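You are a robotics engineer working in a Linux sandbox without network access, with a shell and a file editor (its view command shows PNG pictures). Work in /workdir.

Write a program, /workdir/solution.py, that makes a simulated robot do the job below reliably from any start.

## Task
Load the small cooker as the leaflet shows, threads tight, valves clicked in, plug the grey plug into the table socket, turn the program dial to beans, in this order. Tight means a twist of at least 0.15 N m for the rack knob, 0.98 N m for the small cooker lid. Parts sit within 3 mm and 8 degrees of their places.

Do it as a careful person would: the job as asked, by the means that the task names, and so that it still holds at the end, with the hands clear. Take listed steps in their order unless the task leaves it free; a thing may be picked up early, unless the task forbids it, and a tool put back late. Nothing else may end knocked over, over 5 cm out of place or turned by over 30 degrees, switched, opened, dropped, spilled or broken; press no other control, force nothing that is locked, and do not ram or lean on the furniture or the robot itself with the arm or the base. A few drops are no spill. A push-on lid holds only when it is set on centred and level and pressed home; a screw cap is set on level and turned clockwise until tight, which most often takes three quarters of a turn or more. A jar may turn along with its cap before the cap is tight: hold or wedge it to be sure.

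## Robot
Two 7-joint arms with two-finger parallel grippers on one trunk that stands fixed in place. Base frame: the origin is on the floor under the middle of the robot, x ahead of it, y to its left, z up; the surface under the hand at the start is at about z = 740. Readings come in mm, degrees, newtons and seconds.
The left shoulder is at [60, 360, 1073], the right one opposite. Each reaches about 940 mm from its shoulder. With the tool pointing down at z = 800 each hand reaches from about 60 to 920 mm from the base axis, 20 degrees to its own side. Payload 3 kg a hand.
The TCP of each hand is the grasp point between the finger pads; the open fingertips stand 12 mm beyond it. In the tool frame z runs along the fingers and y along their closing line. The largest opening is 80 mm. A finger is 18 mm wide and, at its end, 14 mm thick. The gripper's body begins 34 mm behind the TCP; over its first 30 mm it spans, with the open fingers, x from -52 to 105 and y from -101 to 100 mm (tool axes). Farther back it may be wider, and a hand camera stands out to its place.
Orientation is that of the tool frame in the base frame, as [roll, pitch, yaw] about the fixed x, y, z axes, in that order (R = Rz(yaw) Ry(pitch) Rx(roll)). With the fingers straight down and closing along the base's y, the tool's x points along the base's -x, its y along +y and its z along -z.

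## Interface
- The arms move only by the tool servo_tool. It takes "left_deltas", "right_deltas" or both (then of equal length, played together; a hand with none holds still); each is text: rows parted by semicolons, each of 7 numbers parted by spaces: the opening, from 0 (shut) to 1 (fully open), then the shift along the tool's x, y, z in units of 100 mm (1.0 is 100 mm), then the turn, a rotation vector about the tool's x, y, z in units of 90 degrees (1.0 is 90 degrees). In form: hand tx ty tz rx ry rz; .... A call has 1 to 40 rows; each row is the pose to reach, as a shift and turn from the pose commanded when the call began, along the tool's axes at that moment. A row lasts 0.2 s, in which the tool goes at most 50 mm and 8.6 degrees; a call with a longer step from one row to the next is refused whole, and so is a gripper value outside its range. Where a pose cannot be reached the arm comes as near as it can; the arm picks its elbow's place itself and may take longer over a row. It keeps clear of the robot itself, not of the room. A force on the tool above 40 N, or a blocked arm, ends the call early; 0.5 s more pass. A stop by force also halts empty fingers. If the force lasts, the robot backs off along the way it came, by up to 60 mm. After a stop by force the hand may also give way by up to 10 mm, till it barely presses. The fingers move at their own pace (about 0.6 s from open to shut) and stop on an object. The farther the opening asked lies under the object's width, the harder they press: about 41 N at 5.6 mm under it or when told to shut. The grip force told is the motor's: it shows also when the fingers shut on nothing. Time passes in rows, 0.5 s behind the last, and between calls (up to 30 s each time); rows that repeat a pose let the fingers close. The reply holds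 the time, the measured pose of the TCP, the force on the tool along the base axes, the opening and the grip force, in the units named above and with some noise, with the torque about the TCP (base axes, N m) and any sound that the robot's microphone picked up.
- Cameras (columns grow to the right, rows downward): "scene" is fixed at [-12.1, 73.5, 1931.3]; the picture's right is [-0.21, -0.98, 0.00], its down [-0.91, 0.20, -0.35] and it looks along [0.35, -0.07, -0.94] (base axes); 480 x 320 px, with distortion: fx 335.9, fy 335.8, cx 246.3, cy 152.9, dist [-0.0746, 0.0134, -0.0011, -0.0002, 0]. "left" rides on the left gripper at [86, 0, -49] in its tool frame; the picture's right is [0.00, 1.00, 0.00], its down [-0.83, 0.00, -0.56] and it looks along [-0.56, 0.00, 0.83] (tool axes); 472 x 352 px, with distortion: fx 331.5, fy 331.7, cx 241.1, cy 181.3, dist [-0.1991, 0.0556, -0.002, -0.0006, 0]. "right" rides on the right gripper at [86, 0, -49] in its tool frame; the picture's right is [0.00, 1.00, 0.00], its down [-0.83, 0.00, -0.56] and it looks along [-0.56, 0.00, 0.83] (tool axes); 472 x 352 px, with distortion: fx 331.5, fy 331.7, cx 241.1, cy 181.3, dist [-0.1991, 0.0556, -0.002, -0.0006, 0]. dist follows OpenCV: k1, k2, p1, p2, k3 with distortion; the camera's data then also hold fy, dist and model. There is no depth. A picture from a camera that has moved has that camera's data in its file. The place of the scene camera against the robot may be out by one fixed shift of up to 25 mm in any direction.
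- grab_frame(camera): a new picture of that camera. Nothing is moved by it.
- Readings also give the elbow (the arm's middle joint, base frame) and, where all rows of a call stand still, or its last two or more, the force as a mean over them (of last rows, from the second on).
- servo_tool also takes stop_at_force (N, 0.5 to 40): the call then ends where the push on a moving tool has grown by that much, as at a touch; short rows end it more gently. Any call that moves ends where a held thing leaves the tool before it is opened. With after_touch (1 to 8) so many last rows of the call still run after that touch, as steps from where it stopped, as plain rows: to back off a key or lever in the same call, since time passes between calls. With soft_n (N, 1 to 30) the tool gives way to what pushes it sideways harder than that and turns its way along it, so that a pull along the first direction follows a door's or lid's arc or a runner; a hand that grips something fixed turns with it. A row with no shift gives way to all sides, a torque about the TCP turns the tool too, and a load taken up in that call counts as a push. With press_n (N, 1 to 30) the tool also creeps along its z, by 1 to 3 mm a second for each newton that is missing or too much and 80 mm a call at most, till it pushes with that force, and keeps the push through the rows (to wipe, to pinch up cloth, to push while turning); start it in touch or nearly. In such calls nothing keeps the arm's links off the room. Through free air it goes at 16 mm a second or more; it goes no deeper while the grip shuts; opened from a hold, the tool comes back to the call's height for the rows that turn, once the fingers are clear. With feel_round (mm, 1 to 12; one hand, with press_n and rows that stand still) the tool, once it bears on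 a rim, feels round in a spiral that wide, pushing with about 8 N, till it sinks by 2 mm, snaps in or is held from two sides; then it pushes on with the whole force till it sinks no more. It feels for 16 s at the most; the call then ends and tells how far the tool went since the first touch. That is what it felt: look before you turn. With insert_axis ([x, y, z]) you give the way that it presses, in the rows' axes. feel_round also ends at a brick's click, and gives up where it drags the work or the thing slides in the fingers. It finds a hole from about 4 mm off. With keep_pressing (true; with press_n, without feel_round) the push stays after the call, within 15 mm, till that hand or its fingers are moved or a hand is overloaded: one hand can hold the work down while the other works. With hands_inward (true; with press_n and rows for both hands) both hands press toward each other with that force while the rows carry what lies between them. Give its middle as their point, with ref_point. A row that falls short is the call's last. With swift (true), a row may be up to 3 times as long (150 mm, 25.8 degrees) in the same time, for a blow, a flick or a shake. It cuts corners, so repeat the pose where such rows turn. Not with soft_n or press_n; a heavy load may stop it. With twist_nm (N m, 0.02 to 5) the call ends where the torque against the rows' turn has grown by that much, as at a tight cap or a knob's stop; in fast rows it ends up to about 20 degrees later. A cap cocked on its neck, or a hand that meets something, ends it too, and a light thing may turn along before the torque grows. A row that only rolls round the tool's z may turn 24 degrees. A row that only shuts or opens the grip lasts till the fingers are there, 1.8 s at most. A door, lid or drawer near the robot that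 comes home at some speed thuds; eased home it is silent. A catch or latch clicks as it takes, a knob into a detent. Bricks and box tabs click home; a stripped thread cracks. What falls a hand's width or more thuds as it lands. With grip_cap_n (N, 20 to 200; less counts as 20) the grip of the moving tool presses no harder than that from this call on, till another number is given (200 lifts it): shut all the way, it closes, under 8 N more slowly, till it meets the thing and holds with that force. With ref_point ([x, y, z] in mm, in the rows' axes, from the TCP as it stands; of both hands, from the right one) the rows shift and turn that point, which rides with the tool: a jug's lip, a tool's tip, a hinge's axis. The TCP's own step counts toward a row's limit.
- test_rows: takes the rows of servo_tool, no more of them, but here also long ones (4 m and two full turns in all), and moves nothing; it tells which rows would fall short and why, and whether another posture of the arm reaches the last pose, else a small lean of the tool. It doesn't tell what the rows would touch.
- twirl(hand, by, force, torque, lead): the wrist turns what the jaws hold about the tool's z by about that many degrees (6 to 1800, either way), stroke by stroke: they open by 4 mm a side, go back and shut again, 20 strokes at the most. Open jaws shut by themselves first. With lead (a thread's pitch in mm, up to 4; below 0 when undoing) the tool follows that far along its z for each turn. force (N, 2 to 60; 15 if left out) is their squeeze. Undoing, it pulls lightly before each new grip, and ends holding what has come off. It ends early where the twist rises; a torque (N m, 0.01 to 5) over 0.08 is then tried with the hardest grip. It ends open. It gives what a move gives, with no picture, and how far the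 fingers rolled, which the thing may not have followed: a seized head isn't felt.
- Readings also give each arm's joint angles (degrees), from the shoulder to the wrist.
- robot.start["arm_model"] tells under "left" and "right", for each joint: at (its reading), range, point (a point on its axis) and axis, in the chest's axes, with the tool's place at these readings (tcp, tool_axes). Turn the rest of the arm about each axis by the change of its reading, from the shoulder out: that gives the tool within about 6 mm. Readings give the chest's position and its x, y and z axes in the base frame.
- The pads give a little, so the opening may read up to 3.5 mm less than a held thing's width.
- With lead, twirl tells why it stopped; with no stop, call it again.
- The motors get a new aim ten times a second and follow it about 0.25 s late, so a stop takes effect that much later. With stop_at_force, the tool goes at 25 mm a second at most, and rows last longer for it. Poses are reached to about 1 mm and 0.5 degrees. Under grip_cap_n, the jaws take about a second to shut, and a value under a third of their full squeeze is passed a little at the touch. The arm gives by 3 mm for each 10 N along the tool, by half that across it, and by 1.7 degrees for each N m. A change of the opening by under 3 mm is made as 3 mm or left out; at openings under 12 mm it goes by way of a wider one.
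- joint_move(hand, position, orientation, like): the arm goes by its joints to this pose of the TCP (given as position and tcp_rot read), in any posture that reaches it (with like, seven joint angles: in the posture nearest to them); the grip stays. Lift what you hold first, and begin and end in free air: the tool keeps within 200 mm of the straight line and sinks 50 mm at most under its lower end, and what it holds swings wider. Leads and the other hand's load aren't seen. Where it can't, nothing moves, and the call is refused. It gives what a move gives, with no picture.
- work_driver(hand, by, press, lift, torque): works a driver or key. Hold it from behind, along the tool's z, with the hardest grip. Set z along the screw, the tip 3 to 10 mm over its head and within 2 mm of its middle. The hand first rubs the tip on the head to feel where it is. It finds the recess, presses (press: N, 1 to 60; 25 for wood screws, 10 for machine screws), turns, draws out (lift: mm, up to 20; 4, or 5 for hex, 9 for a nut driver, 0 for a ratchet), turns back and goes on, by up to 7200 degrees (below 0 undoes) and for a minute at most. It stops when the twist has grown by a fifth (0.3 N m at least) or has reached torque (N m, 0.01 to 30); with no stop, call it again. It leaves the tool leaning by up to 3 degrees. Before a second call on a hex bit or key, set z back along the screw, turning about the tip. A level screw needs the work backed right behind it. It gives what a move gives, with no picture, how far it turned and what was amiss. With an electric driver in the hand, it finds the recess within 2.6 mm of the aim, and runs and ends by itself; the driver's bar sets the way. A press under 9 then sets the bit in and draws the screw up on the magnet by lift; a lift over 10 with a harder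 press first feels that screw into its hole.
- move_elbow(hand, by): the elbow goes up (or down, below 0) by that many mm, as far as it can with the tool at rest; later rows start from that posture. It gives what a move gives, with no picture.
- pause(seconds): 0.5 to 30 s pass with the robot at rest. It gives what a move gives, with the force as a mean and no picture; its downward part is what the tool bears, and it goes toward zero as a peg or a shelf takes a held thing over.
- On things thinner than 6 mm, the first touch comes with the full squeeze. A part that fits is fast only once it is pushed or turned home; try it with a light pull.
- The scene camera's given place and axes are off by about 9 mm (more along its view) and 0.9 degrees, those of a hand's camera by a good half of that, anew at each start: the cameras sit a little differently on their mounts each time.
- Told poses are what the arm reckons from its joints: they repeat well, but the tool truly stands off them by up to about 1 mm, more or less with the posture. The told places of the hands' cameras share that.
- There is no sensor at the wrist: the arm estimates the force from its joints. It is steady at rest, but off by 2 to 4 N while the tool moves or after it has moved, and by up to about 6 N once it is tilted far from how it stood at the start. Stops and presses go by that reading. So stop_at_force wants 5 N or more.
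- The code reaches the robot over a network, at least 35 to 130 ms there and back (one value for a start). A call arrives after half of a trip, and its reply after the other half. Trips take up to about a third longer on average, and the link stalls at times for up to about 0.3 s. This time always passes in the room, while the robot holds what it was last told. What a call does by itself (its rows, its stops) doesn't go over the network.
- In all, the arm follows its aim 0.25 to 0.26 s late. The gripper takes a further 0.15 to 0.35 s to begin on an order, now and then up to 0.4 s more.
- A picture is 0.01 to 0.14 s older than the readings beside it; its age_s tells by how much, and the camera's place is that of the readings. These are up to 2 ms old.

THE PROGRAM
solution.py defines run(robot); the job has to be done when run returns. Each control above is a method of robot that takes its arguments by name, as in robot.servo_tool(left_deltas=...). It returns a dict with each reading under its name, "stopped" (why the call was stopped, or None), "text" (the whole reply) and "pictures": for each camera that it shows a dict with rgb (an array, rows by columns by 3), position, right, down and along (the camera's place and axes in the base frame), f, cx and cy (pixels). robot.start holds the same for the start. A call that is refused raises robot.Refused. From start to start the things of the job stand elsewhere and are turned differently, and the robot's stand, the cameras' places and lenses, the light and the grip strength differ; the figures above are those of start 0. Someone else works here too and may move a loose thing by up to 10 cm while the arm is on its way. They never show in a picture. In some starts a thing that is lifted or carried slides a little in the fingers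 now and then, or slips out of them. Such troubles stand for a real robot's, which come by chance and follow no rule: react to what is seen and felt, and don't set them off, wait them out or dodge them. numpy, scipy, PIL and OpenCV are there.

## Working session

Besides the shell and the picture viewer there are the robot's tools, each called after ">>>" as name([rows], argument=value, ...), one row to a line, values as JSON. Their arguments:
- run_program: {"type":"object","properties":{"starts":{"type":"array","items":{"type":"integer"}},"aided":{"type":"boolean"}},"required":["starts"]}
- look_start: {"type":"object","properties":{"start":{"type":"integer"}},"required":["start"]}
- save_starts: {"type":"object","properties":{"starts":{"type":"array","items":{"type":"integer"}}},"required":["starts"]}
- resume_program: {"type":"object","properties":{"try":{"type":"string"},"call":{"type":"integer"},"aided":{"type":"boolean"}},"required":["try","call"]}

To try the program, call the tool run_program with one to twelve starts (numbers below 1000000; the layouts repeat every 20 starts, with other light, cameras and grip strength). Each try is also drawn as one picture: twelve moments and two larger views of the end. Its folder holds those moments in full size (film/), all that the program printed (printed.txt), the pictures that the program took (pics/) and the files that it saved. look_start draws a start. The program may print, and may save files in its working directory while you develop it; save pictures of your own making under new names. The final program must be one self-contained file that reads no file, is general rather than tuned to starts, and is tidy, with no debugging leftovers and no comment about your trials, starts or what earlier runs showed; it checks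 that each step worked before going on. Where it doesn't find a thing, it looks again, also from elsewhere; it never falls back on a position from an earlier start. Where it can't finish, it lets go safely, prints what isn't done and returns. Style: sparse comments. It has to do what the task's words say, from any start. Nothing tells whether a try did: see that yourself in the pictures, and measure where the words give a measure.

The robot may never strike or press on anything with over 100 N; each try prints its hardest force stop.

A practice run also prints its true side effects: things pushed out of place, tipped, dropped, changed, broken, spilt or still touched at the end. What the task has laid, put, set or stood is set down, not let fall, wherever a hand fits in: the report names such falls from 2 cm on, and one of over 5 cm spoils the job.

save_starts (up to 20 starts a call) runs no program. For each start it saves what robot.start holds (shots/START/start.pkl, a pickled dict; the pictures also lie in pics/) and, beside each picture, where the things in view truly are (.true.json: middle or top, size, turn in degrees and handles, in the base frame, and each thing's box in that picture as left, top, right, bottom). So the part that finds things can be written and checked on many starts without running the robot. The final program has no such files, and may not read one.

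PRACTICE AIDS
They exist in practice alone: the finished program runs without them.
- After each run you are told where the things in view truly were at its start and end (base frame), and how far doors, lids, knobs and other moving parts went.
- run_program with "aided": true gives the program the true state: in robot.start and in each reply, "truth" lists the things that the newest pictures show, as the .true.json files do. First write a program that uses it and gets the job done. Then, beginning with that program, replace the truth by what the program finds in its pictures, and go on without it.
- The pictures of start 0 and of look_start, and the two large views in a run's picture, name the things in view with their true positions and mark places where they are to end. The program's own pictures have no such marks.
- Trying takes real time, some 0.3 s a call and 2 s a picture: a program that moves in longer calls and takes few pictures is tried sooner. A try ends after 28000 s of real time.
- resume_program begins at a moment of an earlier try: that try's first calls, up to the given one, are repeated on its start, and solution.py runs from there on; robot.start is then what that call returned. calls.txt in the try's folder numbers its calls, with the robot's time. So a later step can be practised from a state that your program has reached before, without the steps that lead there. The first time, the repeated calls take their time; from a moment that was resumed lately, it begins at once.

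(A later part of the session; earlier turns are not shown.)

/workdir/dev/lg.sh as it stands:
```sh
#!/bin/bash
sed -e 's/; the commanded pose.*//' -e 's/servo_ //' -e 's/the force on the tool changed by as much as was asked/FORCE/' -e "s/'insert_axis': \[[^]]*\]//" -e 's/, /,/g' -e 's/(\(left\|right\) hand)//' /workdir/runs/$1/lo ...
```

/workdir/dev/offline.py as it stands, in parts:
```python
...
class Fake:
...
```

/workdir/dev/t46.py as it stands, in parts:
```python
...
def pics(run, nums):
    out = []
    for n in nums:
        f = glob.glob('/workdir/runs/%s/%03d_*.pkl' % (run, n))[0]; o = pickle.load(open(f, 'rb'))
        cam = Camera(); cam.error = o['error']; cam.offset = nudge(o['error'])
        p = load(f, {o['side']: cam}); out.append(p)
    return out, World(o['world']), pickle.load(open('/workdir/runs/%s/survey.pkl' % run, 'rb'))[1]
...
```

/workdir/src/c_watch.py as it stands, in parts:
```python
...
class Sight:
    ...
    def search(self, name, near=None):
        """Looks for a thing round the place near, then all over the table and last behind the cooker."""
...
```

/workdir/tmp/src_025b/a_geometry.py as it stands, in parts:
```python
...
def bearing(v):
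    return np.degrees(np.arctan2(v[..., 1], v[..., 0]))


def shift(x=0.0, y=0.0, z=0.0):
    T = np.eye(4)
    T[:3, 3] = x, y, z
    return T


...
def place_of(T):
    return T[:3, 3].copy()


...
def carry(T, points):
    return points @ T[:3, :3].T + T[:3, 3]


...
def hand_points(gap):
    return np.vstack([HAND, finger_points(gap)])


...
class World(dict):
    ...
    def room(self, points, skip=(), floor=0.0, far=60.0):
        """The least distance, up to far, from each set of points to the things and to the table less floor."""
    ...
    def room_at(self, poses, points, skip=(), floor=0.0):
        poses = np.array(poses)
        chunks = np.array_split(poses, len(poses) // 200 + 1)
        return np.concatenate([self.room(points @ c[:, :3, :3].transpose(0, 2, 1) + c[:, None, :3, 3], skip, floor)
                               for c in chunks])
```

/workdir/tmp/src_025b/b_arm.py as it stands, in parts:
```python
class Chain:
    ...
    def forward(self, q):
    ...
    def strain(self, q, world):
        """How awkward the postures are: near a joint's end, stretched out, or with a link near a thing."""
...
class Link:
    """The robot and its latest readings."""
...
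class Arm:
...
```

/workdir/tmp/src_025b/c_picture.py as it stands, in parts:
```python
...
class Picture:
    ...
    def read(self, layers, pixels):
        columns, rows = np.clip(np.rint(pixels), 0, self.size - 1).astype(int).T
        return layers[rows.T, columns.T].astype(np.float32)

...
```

```bash
cd /workdir; for r in 027_start13 026_start1 025_start101 022_start81 024_start93 021_start73; do echo == $r; dev/lg.sh $r 200 | awk '/STEP rice/{p=1} /STEP knob/{p=0} p' | grep -av "look\|REFIT\|GAUGE" | head -$([ $r = 027_start13 ] && echo 22 || echo 8) | sed 's/F\[.*gap/gap/' | cut -c1-150; done
```

```text
== 027_start13
STEP rice pan real 440 cpu 79
PLAN rice pan left 14.2 [387.3 426.8 785.5] [540.1 -22.5 908.5] 0
#115 t216 l  p[387.4,427.0,907.5] r[-179.9,-0.1,60.2] gap 55.1 q[13,-21,-29,167,-19,33,-118] 
#116 t217 l  p[387.4,427.3,905.3] r[-179.9,-0.1,60.3] gap 55.1 q[13,-20,-29,167,-19,32,-118] 
#118 t218 l  p[387.0,428.5,817.4] r[-179.9,-0.1,60.3] gap 55.1 q[22,2,-33,167,5,11,-135] 
#119 t220 l {'stop_at_force': 9} p[386.0,428.2,794.1] r[-179.7,0.0,60.4] gap 55.1 q[16,9,-21,165,24,7,-149] stops so far: 1,the hardest at 40 N | stop
#120 t221 l  p[385.9,428.2,794.2] r[-179.7,-0.1,60.3] gap 55.1 q[16,9,-21,166,24,7,-149] stops so far: 1,the hardest at 40 N
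#121 t223 l  p[386.3,428.6,855.6] r[179.7,-0.1,60.4] gap 55.1 q[20,-9,-36,168,-15,20,-121] stops so far: 1,the hardest at 40 N
#123 t225 l  p[459.1,549.9,1039.7] r[-179.9,0.9,60.0] gap 79.9 q[16,-20,-39,140,-15,57,-134] stops so far: 1,the hardest at 40 N
#126 t228 l  p[529.9,426.1,1040.7] r[179.9,1.1,0.1] gap 79.9 q[33,-13,-40,134,-10,57,-180] stops so far: 1,the hardest at 40 N
   LOCATE rice pan 0.81 at [392.5 361.7 740. ] err [-0.5 -0.3  0. ] yaw -1.6/-106 tilt 0.0/0
TAKE FAILED
PLAN rice pan left 22.6 [392.5 361.7 785.5] [540.1 -22.5 908.5] 0
#129 t232 l  p[391.8,362.6,905.1] r[179.8,-0.2,43.2] gap 55.1 q[22,-21,-27,168,-18,32,-125] stops so far: 1,the hardest at 40 N
#131 t234 l  p[392.1,362.3,818.1] r[-179.8,0.2,43.2] gap 55.1 q[31,2,-30,168,5,11,-140] stops so far: 1,the hardest at 40 N
#132 t237 l {'stop_at_force': 9} p[392.8,362.0,785.3] r[-179.9,0.2,43.7] gap 55.1 q[21,11,-14,165,29,6,-157] stops so far: 1,the hardest at 40 N
#133 t238 l {'grip_cap_n': 200} p[392.8,361.9,785.3] r[-179.9,0.2,43.6] gap 25.1 q[21,11,-14,165,29,6,-158] stops so far: 1,the hardest at 40 N
#134 t240 l  p[392.3,361.9,845.5] r[179.9,0.0,43.7] gap 25.1 q[30,-6,-33,168,-11,17,-129] stops so far: 1,the hardest at 40 N
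#136 t245 l  p[540.4,-22.9,1017.3] r[179.9,0.5,45.2] gap 25.1 q[45,14,-7,108,2,58,-98] stops so far: 1,the hardest at 40 N
#137 t246 l  p[539.8,-22.1,992.0] r[-179.7,0.1,45.2] gap 25.1 q[44,16,-6,110,2,55,-98] stops so far: 1,the hardest at 40 N
#138 t251 l {'stop_at_force': 8} p[539.5,-22.4,906.1] r[-179.9,-0.1,45.2] gap 25.1 q[46,23,-8,113,4,44,-99] stops so far: 1,the hardest at 40 N | stop
#139 t253 l  p[539.5,-22.4,906.0] r[-179.9,-0.1,45.2] gap 50.2 q[46,23,-8,113,4,44,-99] stops so far: 1,the hardest at 40 N
== 026_start1
STEP rice pan real 454 cpu 74
PLAN rice pan left 14.4 [373.  478.3 785.5] [539.2 -28.3 908.5] 0
#214 t332 r  p[399.5,-599.7,1148.9] r[179.9,0.2,144.9] gap 80.0 q[-13,-28,-19,133,-9,73,8] 
#216 t337 l  p[372.8,479.0,905.1] r[180.0,-0.2,70.8] gap 54.6 q[-3,-20,-21,167,-14,32,-120] 
#218 t339 l  p[371.8,479.3,817.7] r[-179.9,-0.1,70.8] gap 54.6 q[4,2,-24,167,4,11,-133] 
#219 t341 l {'stop_at_force': 9} p[372.2,479.5,794.3] r[-179.9,-0.1,70.8] gap 54.6 q[-1,8,-15,166,19,6,-143] stops so far: 1,the hardest at 40 N | sto
#220 t342 l  p[372.3,479.6,794.2] r[-179.9,-0.1,70.8] gap 54.6 q[-1,8,-15,166,19,6,-143] stops so far: 1,the hardest at 40 N
#221 t343 l  p[371.2,479.7,855.8] r[-179.9,-0.1,70.8] gap 54.6 q[2,-8,-26,168,-11,20,-122] stops so far: 1,the hardest at 40 N
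== 025_start101
STEP rice pan real 463 cpu 72
PLAN rice pan left 14.5 [372.1 477.7 785.5] [538.9 -25.2 908.5] 0
#115 t220 l  p[371.7,478.1,907.7] r[-179.8,-0.1,46.4] gap 54.7 q[-19,-19,-2,168,-2,32,-153] 
#116 t222 l  p[371.7,478.2,905.6] r[-179.8,-0.1,46.5] gap 54.7 q[-19,-19,-2,168,-2,31,-153] 
#118 t223 l  p[371.0,476.9,817.6] r[179.8,0.1,46.4] gap 54.7 q[-17,2,-3,168,2,11,-156] 
#119 t226 l {'stop_at_force': 9} p[372.0,477.9,785.9] r[179.8,0.1,46.5] gap 54.7 q[-19,10,-1,166,5,4,-158] 
#120 t228 l {'grip_cap_n': 200} p[371.9,477.9,785.9] r[179.9,0.1,46.3] gap 25.0 q[-18,10,-1,166,5,4,-158] 
#121 t230 l  p[372.0,477.8,845.0] r[179.8,0.1,46.5] gap 24.6 q[-17,-5,-4,168,0,17,-154] 
== 022_start81
STEP rice pan real 365 cpu 68
PLAN rice pan left 14.3 [373.2 476.9 785.5] [540.  -25.  908.5] 0
#111 t209 l  p[376.5,478.4,905.0] r[-179.9,0.0,44.7] gap 55.0 q[2,-19,-27,166,-16,32,-144] 
#112 t210 l  p[374.0,476.2,905.3] r[-179.9,0.0,44.8] gap 55.0 q[2,-20,-26,167,-17,32,-144] 
#114 t211 l  p[371.2,478.4,818.2] r[179.7,0.2,45.1] gap 55.0 q[12,2,-31,167,7,11,-161] 
#115 t214 l {'stop_at_force': 9} p[371.8,477.8,785.2] r[-179.9,0.2,45.1] gap 55.0 q[2,11,-15,164,29,6,-177] 
#116 t216 l {'grip_cap_n': 200} p[371.8,477.7,785.3] r[-179.9,0.2,45.0] gap 25.0 q[2,11,-15,164,29,6,-177] 
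#117 t218 l  p[371.7,477.9,845.2] r[-179.9,0.2,45.1] gap 24.6 q[11,-6,-35,168,-12,18,-148] 
== 024_start93
STEP rice pan real 456 cpu 66
PLAN rice pan left 14.3 [386.7 428.9 785.5] [539.  -21.3 908.5] 0
#113 t206 l  p[387.1,428.9,905.3] r[179.7,-0.1,41.4] gap 54.7 q[8,-20,-23,167,-14,32,-141] 
#115 t208 l  p[386.5,429.8,816.8] r[-179.9,0.1,41.4] gap 54.7 q[15,2,-26,167,5,11,-154] 
#116 t210 l {'stop_at_force': 9} p[386.8,429.9,785.5] r[-179.9,0.1,41.9] gap 54.7 q[6,11,-12,165,24,5,-168] 
#117 t212 l {'grip_cap_n': 200} p[386.9,429.9,785.9] r[-179.9,0.0,41.8] gap 1.5 q[6,11,-12,165,24,5,-168] 
#118 t214 l  p[386.8,429.9,785.9] r[-179.9,0.0,41.8] gap 55.1 q[6,11,-12,165,24,5,-168] 
#119 t216 l  p[385.7,429.6,855.2] r[-179.9,-0.1,41.8] gap 55.1 q[13,-8,-29,168,-12,20,-142] 
== 021_start73
```

```bash
cd /workdir; cat > /tmp/t.py <<'EOF'
__name__ = 'x'
exec(open('/workdir/dev/t46.py').read())
P,w,o=pics('027_start11',[1017]); arm=Arm(Link(Fake(11)),'right',w); q=np.array([[-19,47,32,76,-24,58,-15.]])
place,R,points,axes=arm.chain.forward(q); print(place, place_of(w['leaflet']), bearing(w['leaflet'][:3,0]))
elbow, wrist = points[:, 3], points[:, 5]
links = [wrist + axes[:, 5] * s for s in (-60, 0, 60)] + [wrist + (elbow - wrist) * f for f in (.3, .6, 1)]
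for l in links: print(l, w.room(l[:,None],far=200)-70)
T=shift(*place[0]); T[:3,:3]=R[0]; print(w.room_at([T],hand_points(80)), arm.chain.strain(q,w))
pts=carry(T,hand_points(80)); d=w.room(pts[:,None]); print(pts[d.argmin()], hand_points(80)[d.argmin()])
for t in P[0].truth:
    if 'leaf' in t['name']: print(t)
EOF
export OMP_NUM_THREADS=1; python /tmp/t.py; grep -a "^    leaflet\|^    cooker" runs/02[567]*/log.txt | awk '{print}' | sed 's/err.*//' | paste - - | sed 's/runs.//g; s/.log.txt://g' | awk '{print}' | cut -c1-170 | head -30
```

```text
[[ 815.45 -306.7   940.23]] [831.34  69.02 740.  ] 0.28123845590311847
[[ 726.78 -397.83 1135.23]] [130.]
[[ 711.03 -339.95 1136.67]] [130.]
[[ 695.28 -282.08 1138.1 ]] [130.]
[[ 599.06 -360.74 1166.88]] [130.]
[[ 487.1  -381.52 1197.1 ]] [130.]
[[ 337.81 -409.23 1237.39]] [130.]
[48.44] [0.36]
[ 885.12 -382.62 1023.56] [ -31. -101.  -80.]
025_start101    cooker at [539.2 -24.4 740. ] 	025_start101    leaflet at [831.5 -16.1 740. ] yaw 0
025_start85    cooker at [639.3 -23.  740. ] 	025_start85    leaflet at [932.5 -21.3 740. ] yaw -0
025_start86    cooker at [540.4 -23.7 740. ] 	025_start86    leaflet at [833.1 -15.8 740. ] yaw -0
025_start87    cooker at [590.5 -24.3 740. ] 	025_start87    leaflet at [883.4 -19.2 740. ] yaw 0
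025_start90    cooker at [590.8 -73.7 740. ] 	025_start90    leaflet at [883.6 -75.2 740. ] yaw -0
025_start94    cooker at [489.5 -74.7 740. ] 	025_start94    leaflet at [781.3 -74.8 740. ] yaw 0
025_start95    cooker at [539.7 -24.6 740. ] 	025_start95    leaflet at [831.5 -24.2 740. ] yaw -0
025_start96    cooker at [ 589.7 -124.6  740. ] 	025_start96    leaflet at [ 881.1 -123.1  740. ] yaw -0
025_start97    cooker at [540.2  27.  740. ] 	025_start97    leaflet at [833.   26.1 740. ] yaw -0
025_start98    cooker at [540.6 -22.6 740. ] 	025_start98    leaflet at [833.3 -24.1 740. ] yaw -0
026_start0    cooker at [489.9  27.1 740. ] 	026_start0    leaflet at [781.5  28.  740. ] yaw 0
026_start1    cooker at [539.9 -23.6 740. ] 	026_start1    leaflet at [831.6 -23.8 740. ] yaw 0
026_start2    cooker at [590.1 -74.2 740. ] 	026_start2    leaflet at [883.3 -67.6 740. ] yaw -0
026_start3    cooker at [ 488.8 -123.5  740. ] 	026_start3    leaflet at [ 780.7 -119.5  740. ] yaw 0
026_start4    cooker at [540.  -23.3 740. ] 	026_start4    leaflet at [832.2 -24.7 740. ] yaw -0
026_start5    cooker at [638.6 -23.4 740. ] 	026_start5    leaflet at [931.5 -22.8 740. ] yaw -0
026_start6    cooker at [539.5 -22.5 740. ] 	026_start6    leaflet at [831. -22. 740.] yaw 0
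026_start7    cooker at [589.3 -23.  740. ] 	026_start7    leaflet at [881.2 -22.8 740. ] yaw -0
027_start10    cooker at [591.1 -74.2 740. ] 	027_start10    leaflet at [883.4 -74.3 740. ] yaw 0
027_start11    cooker at [539.9 -24.3 740. ] 	027_start11    leaflet at [831.3  69.  740. ] yaw 0
027_start12    cooker at [640.4  26.2 740. ] 	027_start12    leaflet at [933.4  25.4 740. ] yaw -1
027_start13    cooker at [539.7 -24.  740. ] 	027_start13    leaflet at [831.7 -15.  740. ] yaw -0
027_start14    cooker at [490.  -74.6 740. ] 	027_start14    leaflet at [782.7 -76.2 740. ] yaw -0
027_start15    cooker at [538.2 -23.7 740. ] 	027_start15    leaflet at [830.4 -21.  740. ] yaw 0
027_start8    cooker at [490.2 -23.2 740. ] 	027_start8    leaflet at [782.6 -23.7 740. ] yaw -0
027_start9    cooker at [489.2 -74.8 740. ] 	027_start9    leaflet at [781.3 -66.7 740. ] yaw -0
```

```bash
cd /workdir; cat > dev/t49.py <<'EOF'
import re, glob
for d in sorted(glob.glob('/workdir/runs/0[12][0-9]_start*')):
    try: L = open(d + '/log.txt').read()
    except Exception: continue
    c = re.search(r'\n    cooker at \[([^\]]*)\]', L); l = re.search(r'\n    leaflet at \[([^\]]*)\] yaw (\S+)', L); r = re.search(r'LOCATE leaflet (\S+)', L)
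    if c and l:
        c = [float(v) for v in c.group(1).split()]; p = [float(v) for v in l.group(1).split()]
        print(d[-11:], '%.0f %.0f' % (p[0] - c[0] - 290, p[1] - c[1]), l.group(2), r and r.group(1))
EOF
python dev/t49.py | awk '{printf "%s | ", $0; if (NR%5==0) print ""}'; sed -n 1,194p src/c_picture.py
```

```text
/014_start2 4 7 -0 0.73 | /014_start5 3 -1 -0 0.76 | 015_start40 2 0 0 0.78 | 015_start41 2 0 0 0.78 | 015_start43 2 5 0 0.72 | 
015_start44 2 -2 -0 0.77 | 015_start46 2 -2 0 0.78 | 015_start47 3 -1 0 0.75 | 015_start48 2 -0 0 0.74 | 015_start49 2 -2 0 0.79 | 
015_start50 3 -1 -0 0.76 | 015_start51 2 -1 0 0.79 | 016_start46 2 -2 0 0.78 | 016_start47 3 -0 0 0.76 | 016_start52 4 -0 -1 0.67 | 
016_start53 2 -3 -0 0.74 | 016_start54 2 8 0 0.75 | 016_start55 2 -2 -0 0.75 | 016_start56 2 2 0 0.72 | 016_start57 3 -1 -0 0.76 | 
016_start58 3 -2 0 0.79 | 016_start59 3 2 -0 0.78 | 017_start54 2 9 0 0.75 | 017_start57 3 -2 -0 0.75 | 017_start59 3 2 -0 0.77 | 
017_start60 2 -1 0 0.77 | 017_start61 2 -2 0 0.78 | 017_start62 4 5 -0 0.73 | 017_start63 2 1 -0 0.76 | 017_start64 3 -0 -0 0.77 | 
017_start65 3 1 -0 0.71 | 020_start57 49 557 -0 0.65 | 020_start59 3 2 -0 0.63 | 020_start60 60 539 0 0.62 | 020_start66 2 -0 -0 0.62 | 
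020_start67 35 586 0 0.58 | 020_start68 69 -558 -0 0.64 | 020_start69 2 2 -0 0.59 | 020_start70 3 1 0 0.57 | 020_start71 46 569 0 0.61 | 
020_start72 17 550 0 0.68 | 021_start73 3 8 0 0.57 | 021_start74 2 10 -0 0.60 | 021_start75 2 -0 0 0.62 | 021_start76 2 2 0 0.58 | 
022_start77 3 0 -0 0.62 | 022_start78 2 -1 0 0.61 | 022_start79 3 1 0 0.57 | 022_start80 2 -0 0 0.61 | 022_start81 3 -0 0 0.59 | 
022_start82 3 -1 0 0.62 | 022_start83 2 4 -0 0.62 | 022_start84 2 -1 0 0.62 | 024_start85 4 2 -0 0.53 | 024_start86 2 -3 -0 0.62 | 
024_start87 15 -0 0 0.57 | 024_start88 2 -1 -0 0.60 | 024_start89 2 7 -0 0.59 | 024_start90 3 -2 -0 0.58 | 024_start91 2 -1 -0 0.62 | 
024_start92 4 -0 -1 0.54 | 024_start93 2 -1 0 0.61 | 024_start94 2 -3 0 0.61 | 25_start101 2 8 0 0.60 | 025_start85 3 2 -0 0.53 | 
025_start86 3 8 -0 0.61 | 025_start87 3 5 0 0.56 | 025_start90 3 -2 -0 0.58 | 025_start94 2 -0 0 0.61 | 025_start95 2 0 -0 0.60 | 
025_start96 1 2 -0 0.59 | 025_start97 3 -1 -0 0.64 | 025_start98 3 -2 -0 0.61 | /026_start0 2 1 0 0.63 | /026_start1 2 -0 0 0.61 | 
/026_start2 3 7 -0 0.61 | /026_start3 2 4 0 0.63 | /026_start4 2 -1 -0 0.61 | /026_start5 3 1 -0 0.55 | /026_start6 2 0 0 0.65 | 
/026_start7 2 0 -0 0.57 | 027_start10 2 -0 0 0.58 | 027_start11 1 93 0 0.65 | 027_start12 3 -1 -1 0.54 | 027_start13 2 9 -0 0.60 | 
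027_start14 3 -2 -0 0.59 | 027_start15 2 3 0 0.64 | /027_start8 2 -0 -0 0.64 | /027_start9 2 8 -0 0.60 | 

def ramp(values, zero, one):
    return np.clip((values - zero) / (one - zero), 0, 1)


def nudge(x):
    return shift(*x[:3]) @ turn(*x[3:])


def classify(rgb):
    """How well each pixel suits each of COLOURS and, last, the table's green."""
    smooth = cv2.GaussianBlur(rgb, (0, 0), .7)
    r, g, b = np.log(smooth + 12).transpose(2, 0, 1)
    light, green, warm = smooth.mean(2), g - (r + b) / 2, r - b
    even = ramp(np.abs(warm), .4, .27)
    plain = even * ramp(np.abs(green), .14, .07)
    return np.dstack([0 * r, ramp(green, -.07, -.17) * ramp(warm, .25, .45), ramp(warm, -.25, -.4),
                      ramp(warm, .33, .48) * ramp(green, .05, .12),
                      ramp(warm, .25, .38) * ramp(np.abs(green - .04), .16, .1), plain * ramp(light, 60, 110),
                      plain * ramp(light, 18, 32) * ramp(light, 215, 175), plain * ramp(light, 200, 140), plain,
                      even * ramp(green, .07, .13)])


class Camera:
    """A hand's camera and how far it sits from where it is told to be."""

    def __init__(self):
        self.error, self.offset = np.zeros(6), np.eye(4)


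class Picture:
    def __init__(self, shot, camera, tool, gap):
        self.camera, self.tool, self.gap = camera, tool, gap
        self.told = shift(*shot['position'])
        self.told[:3, :3] = Rotation.from_matrix(np.array([shot['right'], shot['down'], shot['along']]).T).as_matrix()
        self.focus, self.centre = vec(shot['f'], shot.get('fy', shot['f'])), vec(shot['cx'], shot['cy'])
        self.distortion = shot.get('dist', np.zeros(5))
        rgb = shot['rgb'].astype(np.float32)
        self.image = cv2.GaussianBlur(np.sqrt(rgb * 255), (0, 0), .6)
        self.size = vec(*rgb.shape[1::-1])
        self.grains = {}
        self.paints = classify(rgb).astype(np.float16)
        self.fingers = [(tool @ turn(z=a) @ shift(y=gap / 2), box) for a in (0, 180)
                        for box in (Box(both(14), (-4, 19), (-10, 17)), Box(both(16), (-2, 32), (-40, -4)))]

    def grain(self, blur):
        """The direction of the edges round each pixel, as a doubled angle whose length tells how plain they are."""
        blur = round(max(blur, .7) * 2) / 2
        if blur not in self.grains:
            gx, gy = (cv2.Sobel(self.image, -1, dx, 1 - dx) / 8 for dx in (1, 0))
            xx, yy, xy = ((a * b).sum(2) for a, b in [(gx, gx), (gy, gy), (gx, gy)])
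            tensor = np.dstack([xx - yy, 2 * xy, xx + yy]) / np.sqrt(1 + (xx + yy) / 100)[..., None]
            tensor = cv2.GaussianBlur(tensor, (0, 0), blur)
            self.grains[blur] = (tensor[..., :2] / (tensor[..., 2:] + 12 / max(1, blur))).astype(np.float16)
        return self.grains[blur]

    @property
    def pose(self):
        return self.told @ self.camera.offset

    @property
    def eye(self):
        return place_of(self.pose)

    def scale(self, place):
        """Pixels per mm at the place."""
        return self.focus[0] / norm(place - self.eye)

    def project(self, points):
        """The pixels of the points, and which of them lie in the picture."""
        local = carry(inverse(self.pose), points)
        depth = np.maximum(local[..., 2], 1)
        x, y = local[..., 0] / depth, local[..., 1] / depth
        k1, k2, p1, p2, k3 = self.distortion
        square = x * x + y * y
        r = np.minimum(square, 1.4)
        scale = 1 + r * (k1 + r * (k2 + r * k3)) + 2 * (p1 * y + p2 * x)
        pixels = np.stack([x * scale + p2 * r, y * scale + p1 * r], -1) * self.focus + self.centre
        return pixels, (depth > 10) & (square < 1.4) & ((pixels > 2) & (pixels < self.size - 3)).all(-1)

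    def read(self, layers, pixels):
        columns, rows = np.clip(np.rint(pixels), 0, self.size - 1).astype(int).T
        return layers[rows.T, columns.T].astype(np.float32)

    def shows(self, points, world):
        eye = self.eye
        return self.project(points)[1] & ~hidden(self.fingers, points, eye) & ~world.hides(points, eye)

    def facing(self, name, T):
        """The indices of the model's edge points and spots that the thing at T turns to the camera."""
        model, eye = MODELS[name], carry(inverse(T), self.eye)
        edges, spots = map(np.flatnonzero, model.seen_from(eye))
        free = ~World({name: np.eye(4)}).hides(np.vstack([model.points[edges], model.spots[spots]]), eye)
        return edges[free[:len(edges)]], spots[free[len(edges):]]

    def features(self, name, T, world):
        """Those of them that the picture shows, and what share of the edge points that is."""
        model = MODELS[name]
        if not self.project(carry(T, model.points[::7]))[1].any():
            return [], [], 0
        edges, spots = self.facing(name, T)
        shown = self.shows(carry(T, np.vstack([model.points[edges], model.spots[spots]])), world.without(name))
        return edges[shown[:len(edges)]], spots[shown[len(edges):]], shown[:len(edges)].sum() / max(1, len(edges))

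    def across(self, points, tangents):
        pixels, inside = self.project(points)
        along = unit(self.project(points + tangents * .1)[0] - pixels)
        return pixels, along[..., ::-1] * vec(1, -1), inside

    def rate(self, name, edges, spots, poses, blur):
        """How well the edges and the colours of the picture agree with the thing at each of the poses."""
        model, R, t = MODELS[name], poses[:, :3, :3].transpose(0, 2, 1), poses[:, None, :3, 3]
        pixels, n, inside = self.across(model.points[edges] @ R + t, model.tangents[edges] @ R)
        grain = self.read(self.grain(blur), pixels)
        match = grain[..., 0] * (n[..., 0] ** 2 - n[..., 1] ** 2) + grain[..., 1] * 2 * n[..., 0] * n[..., 1]
        pixels, shown = self.project(model.spots[spots] @ R + t)
        paint = self.read(self.paints, pixels)[:, np.arange(len(spots)), model.colours[spots]]
        paint = ((paint * shown).sum(1) + .25) / (shown.sum(1) + .5)
        return (match * inside).sum(1) / (.8 * inside.sum(1) + .2 * len(edges) + 3) * paint

    def find_edges(self, points, tangents, reach):
        """The edge nearest to each point within reach pixels: its pixel, its normal and a weight."""
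        pixels, n, _ = self.across(points, tangents)
        steps = np.arange(-reach - 1, reach + 1.01, .5)
        spread = pixels[:, None] + steps[:, None] * n[:, None]
        side = (n[:, ::-1] * vec(1, -1))[:, None]
        left, middle, right = (cv2.remap(self.image, (spread + k * side).astype(np.float32), None, cv2.INTER_CUBIC,
                                         borderMode=cv2.BORDER_REPLICATE) for k in (-1, 0, 1))
        profile = (left + middle + right) / 3
        slope = norm(profile[:, 2:] - profile[:, :-2])
        before, here, after = slope[:, :-2], slope[:, 1:-1], slope[:, 2:]
        merit = np.sqrt(here) * np.exp(-.5 * (steps[2:-2] / reach) ** 2) * ((here >= after) & (here > before))
        i = np.arange(len(points)), merit.argmax(1)
        offset = steps[2:-2][i[1]] + .25 * (before - after)[i] / np.minimum((before + after - 2 * here)[i], -1e-6)
        return pixels + offset[:, None] * n, n, (merit[i] > 0) * ramp(here[i], 2.5, 12)


class Unknown:
    """A pose to be fitted, free to shift and turn in the given frame by about the given amounts."""

    def __init__(self, name, pose, freedom, frame=None):
        self.name, self.first, self.freedom = name, pose, vec(*freedom)
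        self.frame = shift(*place_of(pose)) if frame is None else frame
        self.change = np.zeros(6)

    @property
    def pose(self):
        return self.frame @ nudge(self.change) @ inverse(self.frame) @ self.first


def leverage(frame, points, pulls):
    R = frame[:3, :3]
    return np.hstack([pulls @ R, np.radians(np.cross(points - frame[:3, 3], pulls) @ R)])


def adjust(sightings, world, reaches, cameras=(), seeming=None):
    """Fits the unknowns of the (picture, unknown) pairs, and the errors of the cameras, to the pictures' edges.

    seeming tells where the thing seems to be in each picture while the cameras' errors are still unknown.
    """
    unknowns = list({id(unknown): unknown for _, unknown in sightings}.values())
    if not unknowns:
        return
    owners = unknowns + list(cameras)
    scale = np.concatenate([u.freedom for u in unknowns] + [vec(5, 5, 7, .5, .5, .5) for _ in cameras])
    values = [u.change for u in unknowns] + [camera.error for camera in cameras]
    for reach in reaches:
        found = []
        for picture, unknown in sightings:
            model, T = MODELS[unknown.name], seeming[picture] if seeming else unknown.pose
            edges = picture.features(unknown.name, T, world)[0]
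            if len(edges) > 5:
                found.append((picture, unknown, model.points[edges], *picture.find_edges(
                    carry(T, model.points[edges]), model.tangents[edges] @ T[:3, :3].T, reach)))
        for _ in range(3):
            normal, side = np.eye(len(scale)), -np.concatenate(values) / np.where(scale, scale, 1)
            for picture, unknown, local, targets, n, weights in found:
                points = carry(unknown.pose, local)
                pixels = picture.project(points + np.eye(4, 3, -1)[:, None] * .1)[0]
                pulls = ((pixels[1:] - pixels[0]) * n).sum(-1).T * 10
                miss = ((targets - pixels[0]) * n).sum(1)
                J = np.zeros((len(points), len(owners), 6))
                J[:, owners.index(unknown)] = leverage(unknown.frame, points, pulls)
                if picture.camera in cameras:
                    J[:, owners.index(picture.camera)] = -leverage(picture.pose, points, pulls)
                J = J.reshape(len(points), -1) * scale
                weights = weights * min(2, 100 / len(points)) / (1 + (miss / (6 if seeming else max(.4, reach / 4))) ** 2)
                normal += J.T @ (J * weights[:, None])
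                side += J.T @ (miss * weights)
            for value, step in zip(values, (np.linalg.solve(normal, side) * scale).reshape(-1, 6)):
                value += step
            for camera in cameras:
                camera.offset = nudge(camera.error)
```

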